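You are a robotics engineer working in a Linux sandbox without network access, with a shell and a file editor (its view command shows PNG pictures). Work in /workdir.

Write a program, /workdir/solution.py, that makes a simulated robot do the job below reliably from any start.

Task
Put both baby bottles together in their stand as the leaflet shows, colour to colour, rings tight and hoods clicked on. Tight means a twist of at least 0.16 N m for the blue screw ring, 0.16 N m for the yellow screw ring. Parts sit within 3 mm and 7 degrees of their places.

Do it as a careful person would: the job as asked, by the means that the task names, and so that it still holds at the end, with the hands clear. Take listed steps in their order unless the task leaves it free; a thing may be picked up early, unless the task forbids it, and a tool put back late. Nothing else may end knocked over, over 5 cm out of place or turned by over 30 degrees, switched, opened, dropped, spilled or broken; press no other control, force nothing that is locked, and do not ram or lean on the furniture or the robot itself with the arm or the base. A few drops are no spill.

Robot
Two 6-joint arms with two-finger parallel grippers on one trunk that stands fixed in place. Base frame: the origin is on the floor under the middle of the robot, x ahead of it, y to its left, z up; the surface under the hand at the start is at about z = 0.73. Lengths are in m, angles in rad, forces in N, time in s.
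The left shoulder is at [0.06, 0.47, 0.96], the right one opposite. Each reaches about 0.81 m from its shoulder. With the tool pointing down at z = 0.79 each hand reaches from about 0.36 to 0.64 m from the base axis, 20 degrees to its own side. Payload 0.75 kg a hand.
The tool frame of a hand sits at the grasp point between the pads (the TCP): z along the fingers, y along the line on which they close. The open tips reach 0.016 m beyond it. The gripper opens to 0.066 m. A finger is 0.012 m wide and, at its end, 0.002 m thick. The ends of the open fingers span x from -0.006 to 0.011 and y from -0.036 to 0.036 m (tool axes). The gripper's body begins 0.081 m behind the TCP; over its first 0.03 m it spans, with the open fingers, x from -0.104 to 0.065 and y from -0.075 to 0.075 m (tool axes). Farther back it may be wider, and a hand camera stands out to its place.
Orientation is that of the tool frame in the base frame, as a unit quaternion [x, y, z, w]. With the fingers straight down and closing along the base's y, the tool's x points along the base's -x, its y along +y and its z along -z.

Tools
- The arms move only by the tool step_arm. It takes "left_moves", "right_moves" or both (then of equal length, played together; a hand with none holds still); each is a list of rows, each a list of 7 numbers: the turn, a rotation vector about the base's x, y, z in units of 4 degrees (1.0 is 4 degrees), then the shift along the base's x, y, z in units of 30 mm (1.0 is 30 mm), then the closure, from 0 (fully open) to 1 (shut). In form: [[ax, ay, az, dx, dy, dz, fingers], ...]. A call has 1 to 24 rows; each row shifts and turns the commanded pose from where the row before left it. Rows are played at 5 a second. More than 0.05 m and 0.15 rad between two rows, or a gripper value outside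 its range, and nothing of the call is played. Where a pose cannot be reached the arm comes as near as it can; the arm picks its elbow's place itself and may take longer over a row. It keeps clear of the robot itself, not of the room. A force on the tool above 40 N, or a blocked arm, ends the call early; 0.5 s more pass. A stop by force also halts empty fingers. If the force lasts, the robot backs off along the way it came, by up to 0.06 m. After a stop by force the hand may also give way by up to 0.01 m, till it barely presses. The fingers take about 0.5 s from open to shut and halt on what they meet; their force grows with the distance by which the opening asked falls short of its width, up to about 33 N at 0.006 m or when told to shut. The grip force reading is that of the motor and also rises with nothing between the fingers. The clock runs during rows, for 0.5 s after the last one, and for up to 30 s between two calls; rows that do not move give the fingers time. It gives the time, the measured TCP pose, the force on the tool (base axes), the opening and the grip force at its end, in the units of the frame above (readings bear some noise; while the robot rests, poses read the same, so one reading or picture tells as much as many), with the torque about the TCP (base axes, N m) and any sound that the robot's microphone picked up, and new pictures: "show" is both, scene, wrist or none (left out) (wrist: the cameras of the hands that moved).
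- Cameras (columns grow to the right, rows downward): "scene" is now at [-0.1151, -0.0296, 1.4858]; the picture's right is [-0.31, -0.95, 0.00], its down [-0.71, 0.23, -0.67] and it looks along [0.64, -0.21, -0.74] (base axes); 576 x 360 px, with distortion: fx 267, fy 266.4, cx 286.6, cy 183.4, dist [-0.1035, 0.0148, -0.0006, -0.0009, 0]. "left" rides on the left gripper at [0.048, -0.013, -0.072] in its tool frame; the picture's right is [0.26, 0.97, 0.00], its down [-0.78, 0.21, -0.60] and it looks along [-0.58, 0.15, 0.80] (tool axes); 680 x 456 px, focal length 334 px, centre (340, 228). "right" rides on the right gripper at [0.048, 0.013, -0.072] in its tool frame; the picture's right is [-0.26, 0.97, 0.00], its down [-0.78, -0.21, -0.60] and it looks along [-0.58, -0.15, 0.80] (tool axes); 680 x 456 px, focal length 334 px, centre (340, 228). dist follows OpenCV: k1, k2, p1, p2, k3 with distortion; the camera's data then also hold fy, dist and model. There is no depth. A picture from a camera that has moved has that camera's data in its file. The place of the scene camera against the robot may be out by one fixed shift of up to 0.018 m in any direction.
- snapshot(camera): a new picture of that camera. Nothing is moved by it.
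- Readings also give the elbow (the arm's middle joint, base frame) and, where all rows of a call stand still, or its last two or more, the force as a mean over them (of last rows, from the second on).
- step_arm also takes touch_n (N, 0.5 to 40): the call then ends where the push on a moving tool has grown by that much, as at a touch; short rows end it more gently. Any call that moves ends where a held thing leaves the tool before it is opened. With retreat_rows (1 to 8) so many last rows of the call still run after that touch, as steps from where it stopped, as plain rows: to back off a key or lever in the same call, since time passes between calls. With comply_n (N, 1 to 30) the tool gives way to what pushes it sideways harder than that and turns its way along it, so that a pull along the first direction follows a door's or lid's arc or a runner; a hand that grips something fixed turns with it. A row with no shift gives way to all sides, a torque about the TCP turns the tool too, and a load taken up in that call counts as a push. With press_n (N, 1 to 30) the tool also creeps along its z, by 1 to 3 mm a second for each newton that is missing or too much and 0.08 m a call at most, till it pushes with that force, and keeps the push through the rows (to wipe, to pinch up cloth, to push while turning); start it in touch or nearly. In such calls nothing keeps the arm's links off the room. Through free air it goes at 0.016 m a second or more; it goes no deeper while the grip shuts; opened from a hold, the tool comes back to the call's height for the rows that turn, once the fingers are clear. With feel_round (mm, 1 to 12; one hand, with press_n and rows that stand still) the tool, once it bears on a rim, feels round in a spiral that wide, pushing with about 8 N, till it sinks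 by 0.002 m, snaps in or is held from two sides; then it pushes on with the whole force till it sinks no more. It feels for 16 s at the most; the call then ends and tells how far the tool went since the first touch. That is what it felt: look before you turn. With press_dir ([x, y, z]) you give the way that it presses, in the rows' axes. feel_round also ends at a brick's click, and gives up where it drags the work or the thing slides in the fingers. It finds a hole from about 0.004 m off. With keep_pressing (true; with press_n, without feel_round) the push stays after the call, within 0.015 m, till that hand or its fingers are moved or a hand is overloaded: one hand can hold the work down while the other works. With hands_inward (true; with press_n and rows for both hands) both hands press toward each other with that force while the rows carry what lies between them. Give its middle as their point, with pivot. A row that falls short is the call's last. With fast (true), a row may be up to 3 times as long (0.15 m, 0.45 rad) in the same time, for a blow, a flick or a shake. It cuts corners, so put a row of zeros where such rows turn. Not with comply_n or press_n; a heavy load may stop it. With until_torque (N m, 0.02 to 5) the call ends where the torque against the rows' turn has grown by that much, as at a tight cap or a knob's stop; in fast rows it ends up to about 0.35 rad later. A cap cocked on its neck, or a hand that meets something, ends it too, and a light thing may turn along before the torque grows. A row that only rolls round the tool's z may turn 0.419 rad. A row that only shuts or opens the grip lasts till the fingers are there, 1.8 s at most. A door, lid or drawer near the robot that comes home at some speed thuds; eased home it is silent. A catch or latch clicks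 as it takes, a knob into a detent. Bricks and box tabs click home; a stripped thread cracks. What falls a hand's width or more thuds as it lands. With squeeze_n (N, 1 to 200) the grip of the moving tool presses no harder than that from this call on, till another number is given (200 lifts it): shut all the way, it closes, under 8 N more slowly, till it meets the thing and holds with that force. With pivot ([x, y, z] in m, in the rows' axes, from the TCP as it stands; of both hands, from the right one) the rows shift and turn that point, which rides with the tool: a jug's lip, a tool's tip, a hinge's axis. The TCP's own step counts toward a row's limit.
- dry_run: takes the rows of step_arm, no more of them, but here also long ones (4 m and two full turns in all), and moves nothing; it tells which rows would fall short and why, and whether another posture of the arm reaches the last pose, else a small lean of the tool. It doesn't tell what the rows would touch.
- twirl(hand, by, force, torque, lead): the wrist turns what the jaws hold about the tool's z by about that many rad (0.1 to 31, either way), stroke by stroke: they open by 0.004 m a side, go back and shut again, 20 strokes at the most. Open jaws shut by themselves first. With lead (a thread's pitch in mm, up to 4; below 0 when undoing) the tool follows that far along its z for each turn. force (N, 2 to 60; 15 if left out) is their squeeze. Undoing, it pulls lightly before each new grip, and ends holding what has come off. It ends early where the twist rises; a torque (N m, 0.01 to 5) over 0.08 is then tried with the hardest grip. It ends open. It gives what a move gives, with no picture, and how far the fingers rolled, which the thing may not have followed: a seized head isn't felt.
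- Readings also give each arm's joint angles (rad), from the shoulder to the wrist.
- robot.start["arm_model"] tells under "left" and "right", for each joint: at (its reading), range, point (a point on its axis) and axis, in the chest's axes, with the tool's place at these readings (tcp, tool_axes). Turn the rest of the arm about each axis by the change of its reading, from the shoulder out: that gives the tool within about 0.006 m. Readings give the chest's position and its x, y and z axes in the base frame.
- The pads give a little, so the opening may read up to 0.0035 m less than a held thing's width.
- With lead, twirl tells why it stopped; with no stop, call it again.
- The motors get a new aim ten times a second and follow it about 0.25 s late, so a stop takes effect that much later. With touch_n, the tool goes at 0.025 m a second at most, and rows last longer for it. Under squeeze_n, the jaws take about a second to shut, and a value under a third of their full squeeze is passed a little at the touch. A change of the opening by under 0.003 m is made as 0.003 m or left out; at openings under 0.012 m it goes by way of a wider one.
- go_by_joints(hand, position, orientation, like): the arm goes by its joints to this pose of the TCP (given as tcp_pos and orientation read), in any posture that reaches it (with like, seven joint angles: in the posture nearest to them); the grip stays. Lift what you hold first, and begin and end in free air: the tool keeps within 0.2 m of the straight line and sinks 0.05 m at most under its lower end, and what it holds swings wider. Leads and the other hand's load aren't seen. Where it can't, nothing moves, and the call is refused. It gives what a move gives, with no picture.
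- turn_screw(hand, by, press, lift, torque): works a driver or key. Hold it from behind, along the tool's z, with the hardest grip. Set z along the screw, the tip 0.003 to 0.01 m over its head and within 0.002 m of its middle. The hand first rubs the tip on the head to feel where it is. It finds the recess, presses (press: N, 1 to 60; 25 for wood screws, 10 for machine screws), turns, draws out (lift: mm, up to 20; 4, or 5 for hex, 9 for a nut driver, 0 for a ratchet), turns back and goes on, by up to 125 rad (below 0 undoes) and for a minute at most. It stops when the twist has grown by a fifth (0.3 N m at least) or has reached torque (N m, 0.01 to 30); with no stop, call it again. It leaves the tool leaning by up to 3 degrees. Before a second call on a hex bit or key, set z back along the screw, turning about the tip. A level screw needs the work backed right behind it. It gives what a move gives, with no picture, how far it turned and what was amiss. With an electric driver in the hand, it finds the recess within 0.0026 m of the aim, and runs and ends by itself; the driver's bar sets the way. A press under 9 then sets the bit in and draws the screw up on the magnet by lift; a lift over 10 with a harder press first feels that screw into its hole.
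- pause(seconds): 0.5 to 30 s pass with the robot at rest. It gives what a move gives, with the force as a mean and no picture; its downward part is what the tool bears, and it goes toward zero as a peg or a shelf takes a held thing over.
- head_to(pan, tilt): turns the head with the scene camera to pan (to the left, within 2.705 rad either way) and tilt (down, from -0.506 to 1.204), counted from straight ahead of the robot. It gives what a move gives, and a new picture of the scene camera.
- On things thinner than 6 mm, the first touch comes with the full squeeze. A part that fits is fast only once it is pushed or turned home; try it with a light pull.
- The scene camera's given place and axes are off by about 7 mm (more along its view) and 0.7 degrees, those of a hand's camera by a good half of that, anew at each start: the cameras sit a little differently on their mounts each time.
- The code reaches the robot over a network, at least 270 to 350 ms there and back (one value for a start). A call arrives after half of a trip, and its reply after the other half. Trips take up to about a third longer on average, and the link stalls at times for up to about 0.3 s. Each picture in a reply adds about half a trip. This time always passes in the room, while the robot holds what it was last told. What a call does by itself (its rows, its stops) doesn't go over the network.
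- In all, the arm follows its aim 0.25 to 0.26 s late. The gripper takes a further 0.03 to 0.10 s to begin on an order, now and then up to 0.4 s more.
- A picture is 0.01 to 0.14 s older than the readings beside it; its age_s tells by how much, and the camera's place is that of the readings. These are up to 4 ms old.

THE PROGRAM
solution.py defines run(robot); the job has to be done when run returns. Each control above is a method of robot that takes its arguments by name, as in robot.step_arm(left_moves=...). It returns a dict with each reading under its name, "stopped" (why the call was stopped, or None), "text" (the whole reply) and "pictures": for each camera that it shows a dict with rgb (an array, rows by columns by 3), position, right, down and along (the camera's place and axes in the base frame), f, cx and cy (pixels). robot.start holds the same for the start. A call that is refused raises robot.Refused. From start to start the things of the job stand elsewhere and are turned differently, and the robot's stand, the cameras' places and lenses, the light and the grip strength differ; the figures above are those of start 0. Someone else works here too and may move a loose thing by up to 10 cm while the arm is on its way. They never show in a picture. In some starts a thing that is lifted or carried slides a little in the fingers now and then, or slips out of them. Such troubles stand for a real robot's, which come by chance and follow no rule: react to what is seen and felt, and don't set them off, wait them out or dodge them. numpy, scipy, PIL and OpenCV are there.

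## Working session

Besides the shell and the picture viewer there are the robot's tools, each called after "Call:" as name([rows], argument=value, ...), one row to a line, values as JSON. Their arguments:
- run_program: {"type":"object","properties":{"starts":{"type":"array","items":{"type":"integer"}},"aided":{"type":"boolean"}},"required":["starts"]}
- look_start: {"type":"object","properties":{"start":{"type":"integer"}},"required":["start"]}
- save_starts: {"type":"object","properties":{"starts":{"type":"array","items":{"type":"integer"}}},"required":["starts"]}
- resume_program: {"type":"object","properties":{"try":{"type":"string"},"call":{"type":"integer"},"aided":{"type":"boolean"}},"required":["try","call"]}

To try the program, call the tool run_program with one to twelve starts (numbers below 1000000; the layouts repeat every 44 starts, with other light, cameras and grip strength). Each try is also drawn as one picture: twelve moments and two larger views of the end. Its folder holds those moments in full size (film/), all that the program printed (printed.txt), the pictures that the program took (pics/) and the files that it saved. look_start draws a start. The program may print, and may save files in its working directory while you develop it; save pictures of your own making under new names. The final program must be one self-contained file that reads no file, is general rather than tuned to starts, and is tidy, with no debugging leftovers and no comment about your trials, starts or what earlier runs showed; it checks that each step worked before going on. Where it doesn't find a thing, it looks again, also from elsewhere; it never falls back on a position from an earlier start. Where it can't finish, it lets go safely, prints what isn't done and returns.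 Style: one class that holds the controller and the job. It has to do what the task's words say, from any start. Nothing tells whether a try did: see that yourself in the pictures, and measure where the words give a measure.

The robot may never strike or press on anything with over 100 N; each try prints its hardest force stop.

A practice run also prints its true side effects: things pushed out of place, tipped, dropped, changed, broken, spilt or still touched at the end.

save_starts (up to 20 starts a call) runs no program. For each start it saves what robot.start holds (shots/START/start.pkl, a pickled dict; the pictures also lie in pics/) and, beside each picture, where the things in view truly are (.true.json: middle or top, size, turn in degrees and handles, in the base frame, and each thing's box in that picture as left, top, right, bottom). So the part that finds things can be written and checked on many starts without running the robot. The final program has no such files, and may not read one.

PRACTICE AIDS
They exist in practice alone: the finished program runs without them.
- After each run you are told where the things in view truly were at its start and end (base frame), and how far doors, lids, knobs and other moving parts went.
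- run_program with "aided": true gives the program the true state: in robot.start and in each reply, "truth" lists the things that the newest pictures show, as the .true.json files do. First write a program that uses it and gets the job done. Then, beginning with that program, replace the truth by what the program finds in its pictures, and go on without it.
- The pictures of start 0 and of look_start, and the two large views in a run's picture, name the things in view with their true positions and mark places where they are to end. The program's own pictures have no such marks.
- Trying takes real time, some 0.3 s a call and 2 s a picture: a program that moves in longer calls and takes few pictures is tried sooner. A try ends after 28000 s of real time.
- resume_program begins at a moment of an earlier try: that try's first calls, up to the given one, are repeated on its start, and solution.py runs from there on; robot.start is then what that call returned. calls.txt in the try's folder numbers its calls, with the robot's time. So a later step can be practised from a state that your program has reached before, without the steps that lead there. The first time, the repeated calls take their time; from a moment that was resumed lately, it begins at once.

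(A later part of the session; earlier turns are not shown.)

Call:
resume_program(try="065_start102", call=251, aided=true)

```text
start 102: the program ran to its end; ended at 916 s after 109 calls; force stops 0; side effects: none; picture: runs/067_start102/film.png
truly, at the start (base frame, m): blue baby bottle middle [0.477, 0.161, 0.796], turned 175.0 degrees; bottle teat middle [0.562, 0.082, 0.764], turned -117.0 degrees; yellow baby bottle middle [0.555, -0.167, 0.796], turned -117.0 degrees; bottle teat middle [0.539, -0.072, 0.764], turned 110.0 degrees; blue screw ring middle [0.32, -0.263, 0.75], turned -150.0 degrees; blue bottle hood middle [0.385, 0.225, 0.764], turned -180.0 degrees; yellow screw ring middle [0.301, 0.132, 0.75], turned 91.0 degrees; yellow bottle hood middle [0.324, -0.074, 0.764], turned 53.0 degrees; green draining board middle [0.42, -0.015, 0.735], turned -90.0 degrees; bottle stand middle [0.45, -0.015, 0.759], turned -90.0 degrees
truly, at the end (base frame, m): blue baby bottle middle [0.449, 0.042, 0.804], turned -131.0 degrees; bottle teat middle [0.449, 0.042, 0.878], turned -36.0 degrees; yellow baby bottle middle [0.449, -0.069, 0.804], turned -101.0 degrees; bottle teat middle [0.45, -0.069, 0.878], turned -39.0 degrees; blue screw ring middle [0.449, 0.042, 0.86], turned 93.0 degrees; blue bottle hood middle [0.385, 0.225, 0.764], turned -180.0 degrees; yellow screw ring middle [0.301, 0.132, 0.75], turned 91.0 degrees; yellow bottle hood middle [0.324, -0.074, 0.764], turned 53.0 degrees; bottle stand middle [0.45, -0.014, 0.759], turned -90.0 degrees; green draining board middle [0.42, -0.015, 0.735], turned -90.0 degrees; bottle leaflet middle [0.729, -0.068, 0.863], turned -88.0 degrees
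stroke left 0.2 138.6
at 690 688.0 calls 75 255
pass 1 255 calls 75
  by 139 (0->138)  from 688 total 715 spin 111  F [-7.9, 5.6, 26.7] T 0.31
  by 30 (99->128)  from 715 total 715 spin 31  F [-7.9, 4.9, 26.5] T 0.37
  by -8 (129->122)  from 715 total 715 spin -6  F [8.0, -8.1, 37.0] T -0.33
  by -8 (121->114)  from 715 total 715 spin -8  F [6.7, -5.9, 32.0] T -0.41
  by -8 (113->106)  from 715 total 715 spin -8  F [7.1, -5.7, 30.8] T -0.34
  by -15 (105->91)  from 715 total 714 spin -14  F [6.3, -6.8, 29.2] T -0.39
  by -30 (90->61)  from 714 total 715 spin -31  F [4.7, -5.2, 31.0] T -0.37
  by -30 (60->30)  from 715 total 715 spin -30  F [-4.6, 5.5, 25.2] T -0.36
  by -30 (139->110)  from 715 total 714 spin -27  F [7.1, -8.2, 34.7] T -0.46
  by -30 (109->79)  from 714 total 714 spin -31  F [8.5, -7.1, 30.5] T -0.38
  by -30 (79->49)  from 714 total 714 spin -30  F [-3.4, 4.1, 25.0] T -0.37
  by -30 (49->19)  from 714 total 715 spin -31  F [-5.4, 8.2, 29.8] T -0.38
locked
```

```bash
cd /workdir; cp dev/final_v1.py solution.py; ls -d runs/0[3-6]*/dbg | wc -l; timeout 500 python3 tmp/cj.py runs/03[3-8]_* runs/045_* runs/058_* runs/059_* runs/060_* runs/064_* 2>&1 | cut -c1-330 | tee tmp/cj_all.txt
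```

```text
52
035_start5 blue tb0 304 611 732 850 868*[rb84 tb304] 868 868
035_start5 yellow tb0 35 599 798 870*[rb192 tb33]
037_start0 blue tb0 148 595 793 861*[rb352 tb148]
037_start0 yellow tb0 256 599 800 868*[rb190 tb254] 869
037_start20 blue tb0 181 612 766 838*[rb240 tb171] 837 838 838 838
037_start20 yellow tb0 305 597 795 863*[rb75 tb303]
037_start41 blue tb0 197 598 794 859*[rb52 tb194]
037_start41 yellow tb0 109 601 799 860*[rb337 tb104]
037_start7 blue tb0 282 684 820 867*[rb42 tb282] 866
037_start7 yellow tb0 305 597 795 866*[rb94 tb303] 867*[rb93 tb303] 867
038_start21 blue tb0 45 686 720
038_start27 blue tb0 184 689 824 867*[rb168 tb186] 867 867
038_start27 yellow tb0 12 601 799 864*[rb287 tb11] 863
038_start34 blue tb0 36 598 798 869*[rb60 tb33] 868 869
038_start34 yellow tb0 34 598 798 868*[rb130 tb34]
038_start38 blue tb0 284 581 627 674 723 723*[rb349 tb329] 723 723
038_start38 yellow tb0 203 610 733 733*[rb109 tb215] 733 733
038_start42 blue tb0 216 603 801 865*[rb250 tb211] 864 864
038_start42 yellow tb0 109 599 798 863*[rb318 tb103] 863
038_start9 blue tb0 78 636 727 817 861*[rb151 tb75] 860 861 860
038_start9 yellow tb0 207 649 725*[rb48 tb216] 726 725 725 725 726
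045_start21 blue tb0 39 611 765 837*[rb50 tb41]
045_start21 yellow tb0 266 602 803 868*[rb93 tb264] 869
045_start28 blue tb0 70 638 730 745*[rb11 tb73] 745
045_start28 yellow tb0 293 596 713*[rb257 tb293]
045_start38 blue tb0 326 610 674 738 802 862 870*[rb232 tb323] 870
045_start38 yellow tb0 216 595 716*[rb64 tb216] 716
045_start9 blue tb0 90 646 724*[rb294 tb92] 724 725 724
045_start9 yellow tb0 173 641 750 823*[rb323 tb151] 823*[rb323 tb151] 822
058_start28 blue tb0 146 640 730 818 862*[rb250 tb145] 861 862 862
058_start28 yellow tb0 289 596 792 865*[rb105 tb287] 864
058_start9 blue tb0 86 643 750 815*[rb202 tb84] 801 788
059_start21 blue tb0 36 608 712*[rb175 tb35] 684*[rb203 tb35] 639 714*[rb173 tb35] 714*[rb173 tb34] 669*[rb218 tb35] 654 800 854*[rb33 tb33] 772*[rb115 tb33] 727 863 863*[rb24 tb32] 743*[rb144 tb32] 728 867 816*[rb71 tb33] 788 856*[rb31 tb33] 744 866*[rb21 tb32] 865 865 865
059_start21 yellow tb0 271 595 787 859*[rb110 tb270] 860
059_start9 blue tb0 81 641 710*[rb302 tb82] 648*[rb4 tb83] 589 694 795 850*[rb162 tb79] 849 850 849
059_start9 yellow tb0 174 641 747 840*[rb309 tb174] 864*[rb285 tb173] 864 864
060_start17 blue tb0 36 647 738 822 851*[rb331 tb35] 851
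060_start17 yellow tb0 256 594 787 840*[rb9 tb254]
060_start4 blue tb0 105 580 725 846*[rb57 tb104] 856*[rb47 tb103] 855
060_start4 yellow tb0 298 704*[rb126 tb298] 855*[rb335 tb297] 858*[rb332 tb296] 858 858 858 858 857
060_start8 blue tb0 224 610 732 732*[rb17 tb226] 731*[rb18 tb227] 731*[rb18 tb226] 732*[rb17 tb226] 731 731 731
060_start8 yellow tb0 231 589 784 856*[rb24 tb232] 857 856
064_start10 blue tb0 5 644 701 807 862*[rb349 tb3] 861 861 860 861 861
064_start10 yellow tb0 286 643 700 805 862*[rb58 tb285] 862 862
064_start11 blue tb0 238 644 700 802 863*[rb232 tb237] 862 863
064_start11 yellow tb0 215 597 693 866*[rb24 tb214] 866*[rb24 tb214] 867
```

```bash
cd /workdir; md5sum solution.py dev/final_v1.py; wc -l dev/p1.py dev/p2.py dev/p3.py; cat dev/x_g.py; cat dev/r_k1.py; cat tmp/cj_all.txt
```

```text
93220bc3d728f07868192c94e409ab29  solution.py
93220bc3d728f07868192c94e409ab29  dev/final_v1.py
  500 dev/p1.py
  465 dev/p2.py
  589 dev/p3.py
 1554 total
def rebuild(robot, COL='blue'):
    """State from the truth, for a start at a ring's tightening."""
    J = BottleJob(robot); J.calls = 0
    scene = J.scene_view(); T = J.truth
    def find(kind, colour, p=0): return _true(J, kind, colour, p)
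    b, s = find('board', ''), find('stand', '')
    bb, yb = np.array(find('bottle', 'blue')['centre']), np.array(find('bottle', 'yellow')['centre'])
    J.find_board(scene)
    J.stand.p = np.r_[(bb + yb)[:2] / 2, BOARD_Z]; J.things = [J.board, J.stand]
    loose = []
    for col, c in (('blue', bb), ('yellow', yb)):
        st = make_thing('bottle', col, np.r_[c[:2], 0.748]); J.stacks[col] = st; J.things.append(st)
        st.pieces.append((SHAPES['teat'], 'tan', PARTS['teat'].seat * UP))
        for kind in ('ring', 'hood'):
            t = find(kind, col)
            if t['centre'][2] > 0.8: st.pieces.append((SHAPES[kind], col, (t['foot_top_z'][0] - 0.748) * UP))
            else: loose.append(make_thing(kind, col, np.r_[t['centre'][:2], t['foot_top_z'][0]]))
    J.loose = loose; J.things += loose
    hand, grasp, heading, span = J.plan_stroke(J.stacks[COL])
    side = 1 if hand == 'left' else -1
    places = np.column_stack([np.resize([0.05, -0.04, 0.1], 9), side * np.linspace(0.24, -0.08, 9), np.full(9, 0.03)])
    views = J.look_around(hand, J.board.p + places)
    keep = list(J.things); J.calibrate([scene] + views, (0.035, 0.012)); J.things = keep; J.calibrate([scene] + views, ()); J.things = keep
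    J.scene_error = scene.error
    J.find_stand(views[-4:])
    return J

def harness(J, COL='blue', total=0):
    stack = J.stacks[COL]
    hand, grasp, heading, span = J.plan_stroke(stack)
    X = SimpleNamespace(J=J, hand=hand, at=30, span=span, total=total, rel=None, yaw=None, foot=stack.p, spin=0, press=0, log=[])
    print('stroke', hand, round(np.pi - tilt_of(grasp[1]), 2), span)
    X.pose = lambda a, above=0.0, d=0: compose((X.foot + (ring_height(X.total + d) + above) * UP, about_z(heading - np.radians(a))), grasp)
    def rel(expect=0):
        J.truth = J.reading['truth']; a, b = _true(J, 'ring', COL, 0), _true(J, 'bottle', COL, 0); t = _true(J, 'teat', '', np.array(a['centre']))
        r = (a['yaw'] - b['yaw']) % 360
        if X.rel is not None: X.total += (X.rel - r - expect / 2 + 180) % 360 - 180 + expect / 2
        X.spin = 0 if X.yaw is None else (X.yaw - b['yaw'] + 180) % 360 - 180
        X.rel, X.yaw = r, b['yaw']
        return f"total {X.total:.0f} spin {X.spin:.0f} tb {(t['yaw'] - b['yaw']) % 360:.0f} t{b['tilt']}{a['tilt']}{t['tilt']} ring {a['centre']} teat {t['centre']} bottle {b['centre'][:2]}"
    def angle():
        R = J.tool(hand)[1] @ grasp[1].T
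        return (np.degrees(heading - np.arctan2(R[1, 0], R[0, 0])) - X.at + 180) % 360 - 180 + X.at
    def grip(a, look=True):
        J.follow(hand, [J.joints_for(hand, X.pose(k, 0.024)) for k in np.linspace(X.at, a, 1 + round(abs(a - X.at) / ROW_TURN))]); X.at = a
        if look:
            J.check_stand([J.hand_view(hand)]); J.note('look ' + rel())
            if np.linalg.norm((stack.p - X.foot)[:2]) > 0.004: X.foot = stack.p
        J.settle(hand, X.pose(a), within=0.0012, level=0.0016)
        J.grip(hand, 1.0, squeeze_n=200); rel(); X.press = 0
    def push(wanted):
        if not X.press:
            J.follow(hand, [J.joints_for(hand, X.pose(X.at, -0.0015))] * 3, press=18 * np.arange(1, 4) / 3); X.press = 18
        F = J.reading[hand + '_ft_force']
        X.press = max(3, X.press + min(0.8 * (wanted - F[2]), MOST_FORCE - np.linalg.norm(F)))
    def move(by, wanted=31, pace=2, **kw):
        push(wanted); before, X.stopped = X.total, False
        path = [J.joints_for(hand, X.pose(X.at + a, -0.0015, a)) for a in np.linspace(0, by, 1 + int(np.ceil(abs(by) / pace / ROW_TURN - .01)))]
        a0 = X.at; X.at += by
        try: J.follow(hand, path, press=X.press, fast=pace > 1, **kw)
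        except RuntimeError as e:
            X.stopped = str(e)[29:45]; X.at = angle(); X.press = 0
        X.F, X.T = J.reading[hand + '_ft_force'], J.reading[hand + '_ft_torque']
        text = f"  by {by:.0f} ({a0:.0f}->{angle():.0f}) {X.stopped or ''} from {before:.0f} {rel(by)} F {X.F} T {X.T[2]}"
        J.note(text); return text
    def release():
        if X.press: J.follow(hand, [J.joints_for(hand, X.pose(X.at, -0.0015))] * 3, press=X.press * np.array([2, 1, 0]) / 3)
        J.grip(hand, 0.0); J.rise(hand, 0.02); X.press = 0
        stack.pieces[-1] = (*stack.pieces[-1][:2], ring_height(X.total) * UP)
    def begin():
        J.check_stand(J.look_beside(hand, X.pose(span / 2, 0.06))); X.foot = stack.p
        J.travel(hand, X.pose(30, 0.05)); J.settle(hand, X.pose(30, 0.024), within=0.004)
    X.grip, X.move, X.release, X.begin, X.look = grip, move, release, begin, rel
    return X
def run(robot):
    import time
    t0 = time.time()
    J = rebuild(robot); X = harness(J); X.begin()
    pickle.dump({k: v for k, v in vars(J).items() if k not in ("robot", "reading")}, open("state.pkl", "wb"))
    while X.total < 680:
        X.grip(0); X.move(min(X.span, 690 - X.total), 23, 1); X.release()
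    print('at 690', X.total, 'calls', J.calls, round(time.time() - t0))
    pickle.dump(({k: v for k, v in vars(J).items() if k not in ("robot", "reading")}, X.foot, X.at, X.total), open("state690.pkl", "wb"))
    def say(t): print(t.split(' tb')[0], t[t.index(' F '):], flush=True)
    n = 0
    while time.time() - t0 < 1250:
        n += 1; print('pass', n, round(time.time() - t0), 'calls', J.calls)
        X.grip(0, n % 3 == 0)
        for k in range(3):
            say(X.move(X.span - X.at, until_torque=0.1))
            if X.stopped or abs(X.spin) > 20: break
            X.release(); X.grip(0, False)
        if X.span - X.at < 30: X.release(); X.grip(X.span - 40, False)
        say(X.move(30))
        for by in (-8, -8, -8, -15): say(X.move(by, pace=1))
        for k in range(6):
            if X.total < 695: break
            if X.at < min(X.span - 5, X.total - 685): X.release(); X.grip(X.span, False)
            say(X.move(-min(X.at, max(30, X.total - 685))))
        X.release()
        if X.total > 700: print('locked'); break
        if X.total < 675:
            X.grip(0, False); X.move(690 - X.total, 23, 1); X.release()
035_start5 blue tb0 304 611 732 850 868*[rb84 tb304] 868 868
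035_start5 yellow tb0 35 599 798 870*[rb192 tb33]
037_start0 blue tb0 148 595 793 861*[rb352 tb148]
037_start0 yellow tb0 256 599 800 868*[rb190 tb254] 869
037_start20 blue tb0 181 612 766 838*[rb240 tb171] 837 838 838 838
037_start20 yellow tb0 305 597 795 863*[rb75 tb303]
037_start41 blue tb0 197 598 794 859*[rb52 tb194]
037_start41 yellow tb0 109 601 799 860*[rb337 tb104]
037_start7 blue tb0 282 684 820 867*[rb42 tb282] 866
037_start7 yellow tb0 305 597 795 866*[rb94 tb303] 867*[rb93 tb303] 867
038_start21 blue tb0 45 686 720
038_start27 blue tb0 184 689 824 867*[rb168 tb186] 867 867
038_start27 yellow tb0 12 601 799 864*[rb287 tb11] 863
038_start34 blue tb0 36 598 798 869*[rb60 tb33] 868 869
038_start34 yellow tb0 34 598 798 868*[rb130 tb34]
038_start38 blue tb0 284 581 627 674 723 723*[rb349 tb329] 723 723
038_start38 yellow tb0 203 610 733 733*[rb109 tb215] 733 733
038_start42 blue tb0 216 603 801 865*[rb250 tb211] 864 864
038_start42 yellow tb0 109 599 798 863*[rb318 tb103] 863
038_start9 blue tb0 78 636 727 817 861*[rb151 tb75] 860 861 860
038_start9 yellow tb0 207 649 725*[rb48 tb216] 726 725 725 725 726
045_start21 blue tb0 39 611 765 837*[rb50 tb41]
045_start21 yellow tb0 266 602 803 868*[rb93 tb264] 869
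045_start28 blue tb0 70 638 730 745*[rb11 tb73] 745
045_start28 yellow tb0 293 596 713*[rb257 tb293]
045_start38 blue tb0 326 610 674 738 802 862 870*[rb232 tb323] 870
045_start38 yellow tb0 216 595 716*[rb64 tb216] 716
045_start9 blue tb0 90 646 724*[rb294 tb92] 724 725 724
045_start9 yellow tb0 173 641 750 823*[rb323 tb151] 823*[rb323 tb151] 822
058_start28 blue tb0 146 640 730 818 862*[rb250 tb145] 861 862 862
058_start28 yellow tb0 289 596 792 865*[rb105 tb287] 864
058_start9 blue tb0 86 643 750 815*[rb202 tb84] 801 788
059_start21 blue tb0 36 608 712*[rb175 tb35] 684*[rb203 tb35] 639 714*[rb173 tb35] 714*[rb173 tb34] 669*[rb218 tb35] 654 800 854*[rb33 tb33] 772*[rb115 tb33] 727 863 863*[rb24 tb32] 743*[rb144 tb32] 728 867 816*[rb71 tb33] 788 856*[rb31 tb33] 744 866*[rb21 tb32] 865 865 865
059_start21 yellow tb0 271 595 787 859*[rb110 tb270] 860
059_start9 blue tb0 81 641 710*[rb302 tb82] 648*[rb4 tb83] 589 694 795 850*[rb162 tb79] 849 850 849
059_start9 yellow tb0 174 641 747 840*[rb309 tb174] 864*[rb285 tb173] 864 864
060_start17 blue tb0 36 647 738 822 851*[rb331 tb35] 851
060_start17 yellow tb0 256 594 787 840*[rb9 tb254]
060_start4 blue tb0 105 580 725 846*[rb57 tb104] 856*[rb47 tb103] 855
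060_start4 yellow tb0 298 704*[rb126 tb298] 855*[rb335 tb297] 858*[rb332 tb296] 858 858 858 858 857
060_start8 blue tb0 224 610 732 732*[rb17 tb226] 731*[rb18 tb227] 731*[rb18 tb226] 732*[rb17 tb226] 731 731 731
060_start8 yellow tb0 231 589 784 856*[rb24 tb232] 857 856
064_start10 blue tb0 5 644 701 807 862*[rb349 tb3] 861 861 860 861 861
064_start10 yellow tb0 286 643 700 805 862*[rb58 tb285] 862 862
064_start11 blue tb0 238 644 700 802 863*[rb232 tb237] 862 863
064_start11 yellow tb0 215 597 693 866*[rb24 tb214] 866*[rb24 tb214] 867
```

```bash
cd /workdir; cat dev/p3.py
```

```text
    def confirms(self, view, thing):
        """Whether the picture shows the thing in its place, or can't show it."""
        match = match_edges(view, thing, self.things, 4)
        self.note(f"      confirm {thing.name} {match and (match.confirmed, match.expected)}")  #D
        return match is None or match.expected < 15 or match.confirmed > 0.45 * match.expected

    def find_stand(self, views, anywhere=False):
        """Fits the stand with all that stands in it, then each bottle in its socket; tells whether it was found."""
        stand, things = self.stand, self.things
        whole = make_thing("stand", "white", np.r_[stand.p[:2], BOARD_Z], stand.R)
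        whole.pieces[1:1] = [(shape, shade, offset + SOCKET_AT[colour])
                             for colour, stack in self.stacks.items() for shape, shade, offset in stack.pieces]
        self.things = [self.board] + self.others(stand, *self.stacks.values(), *(arm.load for arm in self.arms.values()))
        share = self.refine(whole, views, [0.006, 0.006, 0.0005], 0.002)
        found = share > 0.58 or anywhere and self.search(whole, views, 0.55)
        self.things = things
        self.note(f"      stand {share:.2f} {found} moved {np.round((whole.p - stand.p) * 1000, 1)} yaw {np.degrees(turn_of(whole.R)[2]):.1f}")  #D
        if found:
            stand.p, stand.R = whole.p, about_z(turn_of(whole.R)[2])
            for colour, stack in self.stacks.items():
                stack.p, stack.R = stand.p + stand.R @ SOCKET_AT[colour], np.eye(3)
                set_prior(stack, [0.0008, 0.0008, 0.0002], 0.001)
                self.fit(views, [stack], spans=(5, 3, 2))
        self.sketch(views[0], "stand")  #D
        self.sketch(views[-1], "stand")  #D
        return found

    def check_stand(self, views):
        if not self.find_stand(views):
            raise RuntimeError("the stand isn't where it was")

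    def review(self):
        """Checks from the head that all things are where they were, and looks for those that aren't."""
        for hand in self.arms:
            self.park(hand)
        scene = self.scene_view()
        for part in self.loose:
            if self.knows(part) and not self.confirms(scene, part):
                self.forget(part)
        if not self.confirms(scene, self.stand):
            self.find_stand([scene], anywhere=True)
            self.check_stand(self.study(self.stand.p))
        missing = [part for part in self.loose if not self.knows(part)]
        self.search_missing([scene])
        self.note(f"   missing {[part.name for part in missing]}") if missing else None  #D
        for part in missing:
            self.forget(part)
        for part in missing:
            if not self.knows(part):
                self.search_missing(self.study(np.r_[middle_of(part)[:2], BOARD_Z + 0.02]))

    def study(self, p, count=3):
        """Pictures of a place from several sides, by the nearer hand."""
        return self.look_around(min(self.arms, key=lambda hand: np.linalg.norm(SHOULDER[hand] - p)), [p] * count)

    def hunt(self, part, colour):
        """Looks for a missing part in its seat, then all over the table; tells whether it is in its seat."""
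        if self.on_seat(part, colour, self.study(self.seat(part, colour))):
            return True
        for place in [np.array([x, y, BOARD_Z]) for y in (-0.1, -0.32, 0.12, -0.55, 0.35) for x in (0.28, 0.54)]:
            if not self.knows(part):
                self.search_missing(self.study(place, 2))
        if not self.knows(part):
            raise RuntimeError(f"the {part.name} wasn't found")
        return False

    # Planning

    def seat(self, part, colour):
        foot = self.stacks[colour].p if colour in self.stacks else self.stand.p + self.stand.R @ SOCKET_AT[colour]
        return foot + PARTS[part.kind].seat * UP

    def part_for(self, kind, colour):
        parts = [part for part in self.loose if part.kind == kind and part.colour in (colour, "tan")]
        return max(parts, key=lambda part: (self.knows(part), part.p @ self.stand.R @ SOCKET_AT[colour]))

    def grips(self, part):
        """Each hand, grasp and hold for a part; from its foot's side the fingers can take it only where it is widest."""
        return [(hand, grasp_of(hold, lean), hold) for hand in self.arms for hold in map(HOLDS.get, PARTS[part.kind].holds)
                for lean in LEANS if abs(lean) < 1.5 or hold.width > 2 * part.shape.radius - 0.001]

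    def held_grip(self, hand):
        """The grip that a hand has; fingers that came lower than planned are no reason to reject a place."""
        arm = self.arms[hand]
        return hand, raised(arm.grasp, max(0, arm.taken_at - arm.grasp[0][2])), arm.hold

    def efforts(self, grips, frame, obstacles):
        """For each grip of a part that has this pose, the least effort, and the pose spun about its axis for that."""
        costs, frames = np.full(len(grips), 3.0), [None] * len(grips)
        for turned in (spun(frame, spin) for spin in SPINS):
            for i, (hand, grasp, hold) in enumerate(grips):
                if turned[1][2] @ grasp[1][:, 2] < -0.2:
                    cost = hold.bother + self.effort(hand, compose(turned, grasp), 0.085, obstacles, costs[i] - hold.bother)
                    if cost < costs[i]:
                        costs[i], frames[i] = cost, turned
        return np.where(costs < 3, costs, np.inf), frames

    def foresee(self, part):
        """What will stand in the way when it is this part's turn."""
        kinds = list(PARTS)[:list(PARTS).index(part.kind) + 1]
        towers = [make_thing("bottle", colour, self.stand.p + self.stand.R @ at) for colour, at in SOCKET_AT.items()]
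        for tower in towers:
            tower.pieces = [(SHAPES[kind], tower.colour, PARTS[kind].seat * UP) for kind in kinds]
        return towers + [thing for thing in self.others(part) if thing.kind not in kinds[:-1]]

    def hemmed_in(self, part):
        """Whether a part can be gripped much better now than at its turn."""
        if part.shifted > 1 or not self.knows(part):
            return False
        now, later = (min(self.efforts(self.grips(part), (part.p, part.R), obstacles)[0])
                      for obstacles in (self.others(part), self.foresee(part)))
        return later > max(0.65, now + 0.2)

    def spots(self, part, lying):
        """Poses on free parts of the board, near both arms, in which to set a part down."""
        grid = [self.board.p + self.board.R @ (x, y, BOARD_Z - TABLE_Z) for x in np.linspace(-0.115, 0.115, 13)
                for y in np.linspace(-0.245, 0.245, 25)]
        room = [min(distance_to(thing, np.array([p + 0.005 * UP])) for thing in self.others(part)) for p in grid]
        remote = [max(np.linalg.norm((p - shoulder)[:2]) for shoulder in SHOULDER.values()) for p in grid]
        order = np.argsort(np.array(remote) - 2 * np.minimum(room, 0.09))
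        frames = []
        for i in order:
            if len(frames) < 18 and room[i] > 0.046 and all(np.linalg.norm(grid[i] - p) > 0.035 for p, _ in frames):
                frames.append((np.r_[grid[i][:2], BOARD_Z], np.eye(3)))
        for i in [i for i in order if lying and room[i] > 0.04 + part.shape.height / 2][:8:4]:
            for axes in (about_z(a) @ about_y(tilt) for tilt in PARTS[part.kind].rests if tilt < 3 for a in SPINS[::2]):
                foot = grid[i][:2] - axes[:2, 2] * part.shape.height / 2
                frames.append((np.r_[foot, BOARD_Z - (part.shape.hull @ axes[2]).min()], axes))
        return frames

    def plan(self, part, colour, early, holder=None):
        """The next move: a grip, the part's pose as it is picked up or put down, and whether that is its seat.

        A part goes by way of the board where no single grip serves well, or where it is too early for its seat."""
        grips, seat = self.grips(part), self.seat(part, colour)
        count, around_seat = len(grips), self.others(part, self.stacks.get(colour))
        if holder:
            first = np.r_[np.full(count, np.inf), 0]
            grips.append(self.held_grip(holder))
        else:
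            first, starts = self.efforts(grips, (part.p, part.R), around_seat if part.p[2] > 0.8 else self.others(part))
        onward, ends = self.efforts(grips, (seat, np.eye(3)), around_seat)
        onward[[hold.bother > 0 for _, _, hold in grips]] = np.inf
        rest = onward + (np.inf if early else 0)
        if min(first + rest) > RELAY_EFFORT + 0.6:
            lying = not any(cost < 1.5 and tilt_of(grasp[1]) > 2.1 for cost, (_, grasp, _) in zip(first, grips))
            obstacles = self.others(part) + (self.foresee(part)[:2] if early else [])
            tables = [self.efforts(grips, spot, obstacles) for spot in self.spots(part, lying)]
            for costs, frames in tables * 2:
                detour = costs + RELAY_EFFORT + min((costs + onward)[:count])
                ends = [new if better else old for new, old, better in zip(frames, ends, detour < rest)]
                rest, onward = np.minimum(rest, detour), np.minimum(onward, detour)
        i = np.argmin(first + rest)
        if first[i] + rest[i] == np.inf:
            raise RuntimeError(f"no grip brings the {part.name} to its place")
        self.note(f"   plan {part.name}->{colour} {grips[i][0]} lean {np.pi - tilt_of(grips[i][1][1]):.2f} low {grips[i][2].low} cost {first[i]:.2f}+{rest[i]:.2f} from {np.round(part.p, 3)} to {np.round(ends[i][0], 3)} tilt {tilt_of(ends[i][1]):.2f} early {early}")  #D
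        return grips[i], (ends if holder else starts)[i], ends[i][0] is seat

    def plan_stroke(self, stack):
        """The hand, the grasp, the first heading and the span in degrees that turn a ring farthest with the least lean."""
        strokes = []
        for hand in self.arms:
            spins = bearing(hand, stack.p) + np.radians(np.arange(13, -14, -1) * ROW_TURN)
            for lean in np.arange(0, 0.85, 0.1):
                grasp = grasp_of(HOLDS["collar"], lean)
                costs = np.array([self.effort(hand, compose((stack.p + RING_HOME * UP, about_z(spin)), grasp), 0.04,
                                              self.others(stack), lean ** 2 + 0.55) for spin in spins])
                able = np.flatnonzero(costs < np.inf)
                for run in np.split(able, np.flatnonzero(np.diff(able) > 1) + 1):
                    if len(run) > 6:
                        strokes.append((2 * lean ** 2 + 7 / len(run), hand, grasp, spins[run[0]], ROW_TURN * (len(run) - 1)))
        if not strokes:
            raise RuntimeError("no hand can turn the ring")
        return min(strokes, key=lambda stroke: stroke[0])[1:]

    # Handling

    def lower(self, hand, pose, height, beyond=0.0, lag=0.0047):
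        """Comes down to a pose from that far above it in short stages; tells whether the hand kept up within the lag."""
        stages = [raised(pose, h) for h in np.linspace(height, 0.002, 2 + int(height / 0.014))]
        for above, below in zip(stages, stages[1:]):
            self.follow(hand, self.line(hand, below, 0.003, above))
            miss = self.trim(hand, below, gain=0)
            self.note(f"      lower {(below[0][2] - pose[0][2]) * 1000:.0f} miss {np.round(miss * 1000, 1)} F {self.reading[hand + '_ft_force']} w {self.reading[hand + '_gripper_width']}")  #D
            if miss[2] < -lag:
                return False
            self.trim(hand, below, gain=0.6 if miss[2] > -0.55 * lag else 0)
        self.follow(hand, self.line(hand, raised(pose, -beyond), 0.003, stages[-1]), rest=1)
        self.note(f"      lowered miss {np.round((pose[0] - self.tool(hand)[0]) * 1000, 1)} F {self.reading[hand + '_ft_force']} w {self.reading[hand + '_gripper_width']}")  #D
        return True

    def rise(self, hand, height):
        self.follow(hand, self.line(hand, raised(self.tool(hand), height), 0.008), rest=1)

    def let_go(self, hand):
        """Takes the weight off the hand, opens it and lifts it clear of what it held."""
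        arm, tool = self.arms[hand], self.tool(hand)
        part, arm.load = arm.load, None
        self.follow(hand, self.line(hand, tool))
        self.grip(hand, 0.0)
        if part:
            (part.p, part.R), part.squash = compose(tool, invert(arm.grasp)), np.ones(3)
            self.rise(hand, highest(part) + 0.04 - tool[0][2])

    def holds(self, hand):
        return self.reading[hand + "_gripper_width"] > 0.3 * self.arms[hand].hold.width

    def inspect(self, hand):
        """Measures how the held part sits in the fingers; gives the picture."""
        arm, view = self.arms[hand], self.hand_view(hand)
        part, kind, tool = arm.load, PARTS[arm.load.kind], self.tool(hand, view.q)
        if not self.holds(hand):
            raise RuntimeError(f"the {part.name} slipped out of the fingers")
        if part.kind in SOFT:
            dent = max(0, arm.hold.width - self.reading[hand + "_gripper_width"] - 0.0004)
            part.squash[1] = 1 - min(dent, 0.006) / HOLDS[kind.holds[0]].width
        share = 0.0
        for slide, swing in ((0, 0), (0.005, 0), (0, 2.5), (0, -2.5), (0.01, 0), (0.016, 0), (0.023, 0)):
            if share < 0.8:
                part.p, part.R = raised(compose((tool[0], tool[1] @ about_y(swing * kind.sway)), invert(arm.grasp)), -slide)
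                fitted = self.refine(part, [view], [0.003, 0.0005, 0.003], [0.004, kind.sway])
                if not share or fitted > share + 0.05:
                    share, best = fitted, (part.p, part.R)
        part.p, part.R = best
        self.note(f"      held {share:.2f} w {self.reading[hand + '_gripper_width']} foot {np.round(invert(arm.grasp)[0] * 1000, 1)} -> {np.round(compose(invert(tool), (part.p, part.R))[0] * 1000, 1)} axis {np.round(arm.grasp[1][2], 3)} -> {np.round(tool[1].T @ part.R[:, 2], 3)}")  #D
        self.sketch(view, "held", part)  #D
        if share < 0.58:
            raise RuntimeError(f"the {part.name} isn't seen clearly in the fingers")
        arm.grasp, view.held = compose(invert((part.p, part.R)), tool), [SimpleNamespace(**vars(part))]
        return view

    def check_hold(self, hand):
        arm = self.arms[hand]
        if arm.grasp[0][2] - arm.taken_at > PARTS[arm.load.kind].slack:
            raise RuntimeError(f"the {arm.load.name} slid in the fingers")

    def confirm_near(self, thing, views):
        """Corrects the pose of a thing that should be about where it was."""
        before, flat = (thing.p, thing.R), tilt_of(thing.R) < 0.03
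        share = self.refine(thing, views, [0.005, 0.005, 0.0005] if flat else 0.004, 0.002 if flat else 0.05)
        self.note(f"      near {thing.name} {share:.2f} moved {np.round((thing.p - before[0]) * 1000, 1)}")  #D
        self.sketch(views[-1], "near")  #D
        if share < 0.5:
            thing.p, thing.R = before
            raise RuntimeError(f"the {thing.name} isn't where it was")

    def close_on(self, hand, hold, pose, axis, tries):
        """Shuts the fingers, again a little up or down the axis while they catch the wrong width."""
< truncated lines 250-316 >
... * 1000, 1)} tilt {tilt_of(part.R):.3f} {self.true_offset(part, colour)}")  #D
            return np.linalg.norm(miss[:2]) < within and abs(miss[2]) < 0.0033 and tilt_of(part.R) < tilt

        def hover(height, within):
            self.settle(hand, pose(height), invert(arm.grasp)[0], within)
            views.append(self.inspect(hand))
            return self.find_stand(views[-4:])

        views = self.look_beside(hand, pose(kind.clear))
        self.check_hold(hand)
        seen = self.find_stand(views)
        self.travel(hand, pose(kind.clear + 0.024))
        if not hover(kind.clear, 0.004) and not seen:
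            self.check_stand(views[-1:])
        for aim in kind.aims:
            aside = about_z(bearing(hand, part.p))[:, :2] @ aim / 1000
            for _ in range(3):
                hover(kind.gap, kind.within)
                if lined_up(kind.gap, 1.5 * kind.within, 0.05):
                    break
            sunk = self.lower(hand, pose(0), kind.gap, 0.0015)
            if sunk and (part.kind == "ring" or self.inspect(hand) and lined_up(0, 0.005, 0.12)):
                self.let_go(hand)
                return self.on_seat(part, colour, [self.hand_view(hand)]) or self.on_seat(part, colour, self.study(part.p))
            self.rise(hand, 0.012)
            views.clear()
        self.rise(hand, kind.clear)
        raise RuntimeError(f"the {part.name} didn't go into its seat")

    def on_seat(self, part, colour, views):
        """Whether the pictures show the part in its seat; if so, it joins that bottle."""
        self.forget(part)
        self.things.append(part)
        part.p, part.R = self.seat(part, colour), np.eye(3)
        self.find_stand(views)
        part.p = seat = self.seat(part, colour)
        share = self.refine(part, views, 0.0015, 0.05)
        miss = part.p - seat
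        self.note(f"   on seat {share:.2f} {np.round(miss * 1000, 1)} tilt {tilt_of(part.R):.3f} {self.true_offset(part, colour)}")  #D
        self.sketch(views[0], "seat")  #D
        if share < 0.65 or np.linalg.norm(miss[:2]) > 0.0028 or abs(miss[2]) > 0.003 or tilt_of(part.R) > 0.07:
            self.forget(part)
            if len(views) > 1:
                self.search_askew(part, seat, views)
            return False
        self.loose = [other for other in self.loose if other is not part]
        if part.kind == "bottle":
            part.p, part.R = np.r_[middle_of(part)[:2], BOARD_Z + SOCKET_AT[colour][2]], np.eye(3)
            self.stacks[colour] = part
        else:
            self.stacks[colour].pieces.append((part.shape, part.colour, PARTS[part.kind].seat * UP))
            self.forget(part)
        return True

    def search_askew(self, part, seat, views):
        """Looks for a part that hangs crooked on its seat."""
        fits = []
        for axes in [np.eye(3)] + [about_z(a) @ about_y(tilt) for tilt in (0.3, 0.65, 1.0) for a in SPINS[::3]]:
            part.p, part.R = seat + 0.01 * (UP - axes[:, 2]) + 0.003 * UP, axes
            set_prior(part, 0.008, 0.25)
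            fits.append((*self.fit(views, [part], (0.015,), (12, 8, 5, 3, 2)), part.p, part.R))
        share, part.p, part.R = max(fits, key=lambda fit: fit[0])
        self.note(f"   askew {share:.2f} {np.round((part.p - seat) * 1000, 1)} tilt {tilt_of(part.R):.3f}")  #D
        if share > 0.6:
            self.things.append(part)

    # The steps

    def next_part(self, kind, colour):
        """The part to handle now, its bottle's colour, and whether it is only to be moved out of a tight corner."""
        queue = [(self.part_for(*step), step[1], step != (kind, colour)) for step in ORDER[ORDER.index((kind, colour)):]]
        return next((entry for entry in queue if entry[0].kind != kind and self.hemmed_in(entry[0])), queue[0])

    def mount(self, kind, colour):
        """Brings a part to its seat; first moves aside the parts that would be out of reach later."""
        for _ in range(8):
            self.review()
            for part in self.loose:
                if part.kind == kind and part.colour in (colour, "tan") and not self.knows(part) and self.hunt(part, colour):
                    return
            part, bottle, early = self.next_part(kind, colour)
            part.shifted += early
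            if (tilt_of(part.R) > 0.03 or self.near_edge(part.p)) and self.locate(part, self.study(middle_of(part))) < 0.55:
                self.forget(part)
                continue
            (hand, grasp, hold), (part.p, part.R), _ = self.plan(part, bottle, early)
            self.make_way_for(hand)
            self.pick(part, hand, grasp, hold)
            _, frame, seated = self.plan(part, bottle, early, hand)
            if not seated:
                self.set_aside(hand, frame)
                part.shifted += early
            elif self.deliver(hand, colour, frame[1]):
                return
        raise RuntimeError(f"the {colour} bottle's {kind} isn't in its place")

    def ring_is_down(self, stack, views):
        self.check_stand(views)
        shape, colour, offset = stack.pieces.pop()
        ring = make_thing("ring", colour, stack.p + offset)
        share = self.refine(ring, views, [0.0005, 0.0005, 0.002], 0.002)
        stack.pieces.append((shape, colour, offset))
        self.note(f"   ring {share:.2f} height {offset[2] * 1000:.1f} -> {(ring.p[2] - stack.p[2]) * 1000:.1f} {self.true_ring(colour)}")  #D
        return share < 0.55 or ring.p[2] - stack.p[2] < RING_HOME + 0.0042

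    def feel_thread(self, hand, thread, by):
        """Judges the last move of a ring and sets the way to turn it; tells whether it will go no tighter.

        A ring stalls where the twist nears what the bottle's foot can hold under the push. If it does so before the check,
        it has jammed: it is backed off and run down afresh, as long as it lets itself be."""
        push, twist = self.reading[hand + "_ft_force"][2], thread.way * self.reading[hand + "_ft_torque"][2]
        checked = thread.turned - by > CHECK_AT - 12
        if thread.way > 0 and thread.turned < FLANGE_FROM + 1 and not thread.stalls:
            thread.running.append(twist)
        thread.twist = twist - np.median(thread.running)
        stalled = thread.twist > (np.clip(0.0075 * push - 0.05, 0.05, TWIST) if thread.way > 0 else TWIST / 2)
        thread.turned -= thread.way * stalled * (min(by, 30) if thread.way > 0 else by)
        thread.stalls = stalled * (thread.stalls + 1)
        if thread.way < 0 and thread.stalls > 12:
            thread.way, thread.stalls, thread.jams = 1, 0, MOST_JAMS
        elif thread.way < 0 and thread.turned < thread.back_to + 12:
            thread.way = 1
        elif thread.way > 0 and thread.twist > 1.1 * TWIST:
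            thread.jams += not checked
            if checked or thread.jams > MOST_JAMS:
                return True
            print(f"The ring jams before {thread.turned + min(by, 30):.0f} degrees and is backed off.")
            thread.way, thread.stalls, thread.back_to = -1, 0, thread.turned - 150
        return False

    def stroke(self, hand, thread, pose, span):
        """Turns the gripped ring over the span at most; gives the angle at which it ended and whether the ring is tight.

        On the teat's flange it turns briskly and with few stops, for there a creeping ring is prone to jam."""
        way, press, tight = thread.way, 18.0, False
        at, end = (0, span)[::way]
        thread.turned -= way  # A degree is lost in the pads.
        path = [self.joints_for(hand, pose(at, thread.turned, -0.0015))]
        self.follow(hand, path * 3, press=press * np.arange(1, 4) / 3)
        while abs(end - at) > 1 and thread.way == way and not tight:
            stops = [stop for stop in (FLANGE_FROM, CHECK_AT, thread.turned + 70) if stop > thread.turned + 12]
            goal = stops[0] if way > 0 else thread.back_to
            if thread.turned < FLANGE_FROM - 12 and way > 0 and not thread.stalls:
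                end, wanted, pace = min(end, at + goal - thread.turned), RUNNING_PUSH, 1
            else:
                wanted, pace = FIRM_PUSH + thread.stalls, 2
            by = min(abs(goal - thread.turned), abs(end - at), 25 if thread.stalls else span)
            force = self.reading[hand + "_ft_force"]
            press = max(3, press + min(0.8 * (wanted - force[2]), MOST_FORCE - np.linalg.norm(force)))
            path = [self.joints_for(hand, pose(at + angle, thread.turned + angle, -0.0015))
                    for angle in way * np.linspace(0, by, 1 + int(np.ceil(by / (pace * ROW_TURN) - 0.01)))]
            at, thread.turned = at + way * by, thread.turned + way * by
            self.follow(hand, path, press=press, fast=pace > 1)
            tight = self.feel_thread(hand, thread, by)
            self.note(f"      turn {way * by:.0f} F {force} -> {self.reading[hand + '_ft_force']} T {self.reading[hand + '_ft_torque']} want {wanted:.0f} press {press:.0f} count {thread.turned:.0f} rise {thread.twist:.2f} stalls {thread.stalls}")  #D
        self.follow(hand, path[-1:] * 3, press=press * np.array([2, 1, 0]) / 3)
        return at, tight

    def tighten(self, colour):
        """Screws a ring down stroke by stroke, always about the same axis, so that the stand doesn't wander."""
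        self.review()
        stack, thread = self.stacks[colour], self.threads[colour]
        hand, grasp, heading, span = self.plan_stroke(stack)
        self.note(f"   stroke {hand} lean {np.pi - tilt_of(grasp[1]):.2f} heading {heading:.2f} span {span:.0f}")  #D

        def pose(angle, turned, above=0.0):
            return compose((foot + (ring_height(turned) + above) * UP, about_z(heading - np.radians(angle))), grasp)

        foot = stack.p
        self.make_way_for(hand)
        self.check_stand(self.look_beside(hand, pose(span / 2, CHECK_AT, 0.06)))
        foot, at, tight = stack.p, 30, False
        self.travel(hand, pose(at, thread.turned, 0.05))
        self.settle(hand, pose(at, thread.turned, 0.024), within=0.004)
        while not tight and thread.turned < CHECK_AT + 500:
            first = 0 if thread.way > 0 else span
            angles = np.linspace(at, first, 1 + round(abs(first - at) / ROW_TURN))
            self.follow(hand, [self.joints_for(hand, pose(angle, thread.turned, 0.024)) for angle in angles])
            self.check_stand([self.hand_view(hand)])
            self.note(f"   count {thread.turned:.0f} off {np.round((stack.p - foot) * 1000, 1)} {self.true_ring(colour)}")  #D
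            if np.linalg.norm((stack.p - foot)[:2]) > 0.004:
                foot = stack.p
            self.settle(hand, pose(first, thread.turned), within=0.0012, level=0.0016)
            self.close_on(hand, HOLDS["collar"], pose(first, thread.turned), UP, 3)
            at, tight = self.stroke(hand, thread, pose, span)
            stack.pieces[-1] = (*stack.pieces[-1][:2], ring_height(thread.turned) * UP)
            self.grip(hand, 0.0)
            self.rise(hand, 0.055 if tight else 0.02)
        if not (tight and self.ring_is_down(stack, [self.hand_view(hand)])):
            raise RuntimeError(f"the {colour} ring isn't tight")
        state = "tight" if thread.jams <= MOST_JAMS else "stuck, perhaps short of its seat,"
        print(f"The {colour} ring is {state} after some {thread.turned:.0f} degrees; its twist has grown by {thread.twist:.2f} N m.")

    def click(self, colour):
        """Presses on a hood's top with the shut fingers till it is heard to snap."""
        self.review()
        stack = self.stacks[colour]
        grips = [(hand, grasp_of(HOLDS["top"], lean), HOLDS["top"]) for hand in self.arms for lean in np.arange(0, 0.85, 0.1)]
        costs, frames = self.efforts(grips, (stack.p + stack.pieces[-1][2], np.eye(3)), self.others(stack))
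        if min(costs) == np.inf:
            raise RuntimeError(f"no hand can press the {colour} hood")
        (hand, grasp, _), (_, axes) = grips[np.argmin(costs)], frames[np.argmin(costs)]
        self.make_way_for(hand)
        self.travel(hand, raised(compose((stack.p + stack.pieces[-1][2], axes), grasp), 0.035))
        self.check_stand([self.hand_view(hand)])
        pose = compose((stack.p + stack.pieces[-1][2], axes), grasp)
        self.grip(hand, 1.0, squeeze_n=200)
        self.settle(hand, raised(pose, 0.008))
        self.lower(hand, pose, 0.008)
        q, force = self.joints_for(hand, pose), 0.0
        while "snap" not in self.sounds and force < 36:
            force += 6
            self.follow(hand, [q] * 3, press=force - np.array([4, 2, 0]))
            self.note(f"      press {force} F {self.reading[hand + '_ft_force']} p {np.round((self.tool(hand)[0] - pose[0]) * 1000, 1)}")  #D
        self.follow(hand, [q] * 4, press=force * np.arange(3, -1, -1) / 4)
        self.rise(hand, 0.04)
        self.grip(hand, 0.0)
        if "snap" not in self.sounds:
            raise RuntimeError(f"the {colour} hood didn't click")
        print(f"The {colour} hood has clicked on.")
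        self.check_stand([self.hand_view(hand)])

    # The job

    def back_off(self):
        """Sets down what the hands carry, opens them and takes them out of the way."""
        for hand, arm in self.arms.items():
            if arm.load and not self.holds(hand):
                arm.load.squash = np.ones(3)
                self.forget(arm.load)
                arm.load = None
            if arm.load:
                self.unload(hand)
            elif arm.closure:
                self.let_go(hand)
        for hand in self.arms:
            self.park(hand)

    def attempt(self, step, *arguments):
        for failures in range(8):
            try:
                if failures:
                    self.back_off()
                return step(*arguments)
            except (RuntimeError, ValueError, self.robot.Refused) as trouble:
                print(f"Trouble: {trouble}")
                self.note(f"  !! {trouble} t={self.reading['t']} calls={self.calls}")  #D
        raise RuntimeError("it failed again and again")

    def run(self):
        steps = [("look at the table", self.survey)]
        for kind, colour in ORDER:
            steps.append((f"put the {kind} for the {colour} socket in place", self.mount, kind, colour))
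            if kind == "ring":
                steps.append((f"tighten the {colour} ring", self.tighten, colour))
            if kind == "hood":
                steps.append((f"click the {colour} hood on", self.click, colour))
        try:
            while steps:
                self.checkpoint(steps)  #D
                self.attempt(*steps[0][1:])
                steps.pop(0)
        except RuntimeError:
            print("Not done: " + "; ".join(step[0] for step in steps))
        try:
            self.attempt(self.back_off)
        except RuntimeError:
            print("Not done: clear the hands")
        if not steps:
            print("Both bottles are together in the stand.")


def run(robot):
    BottleJob(robot).run()
```

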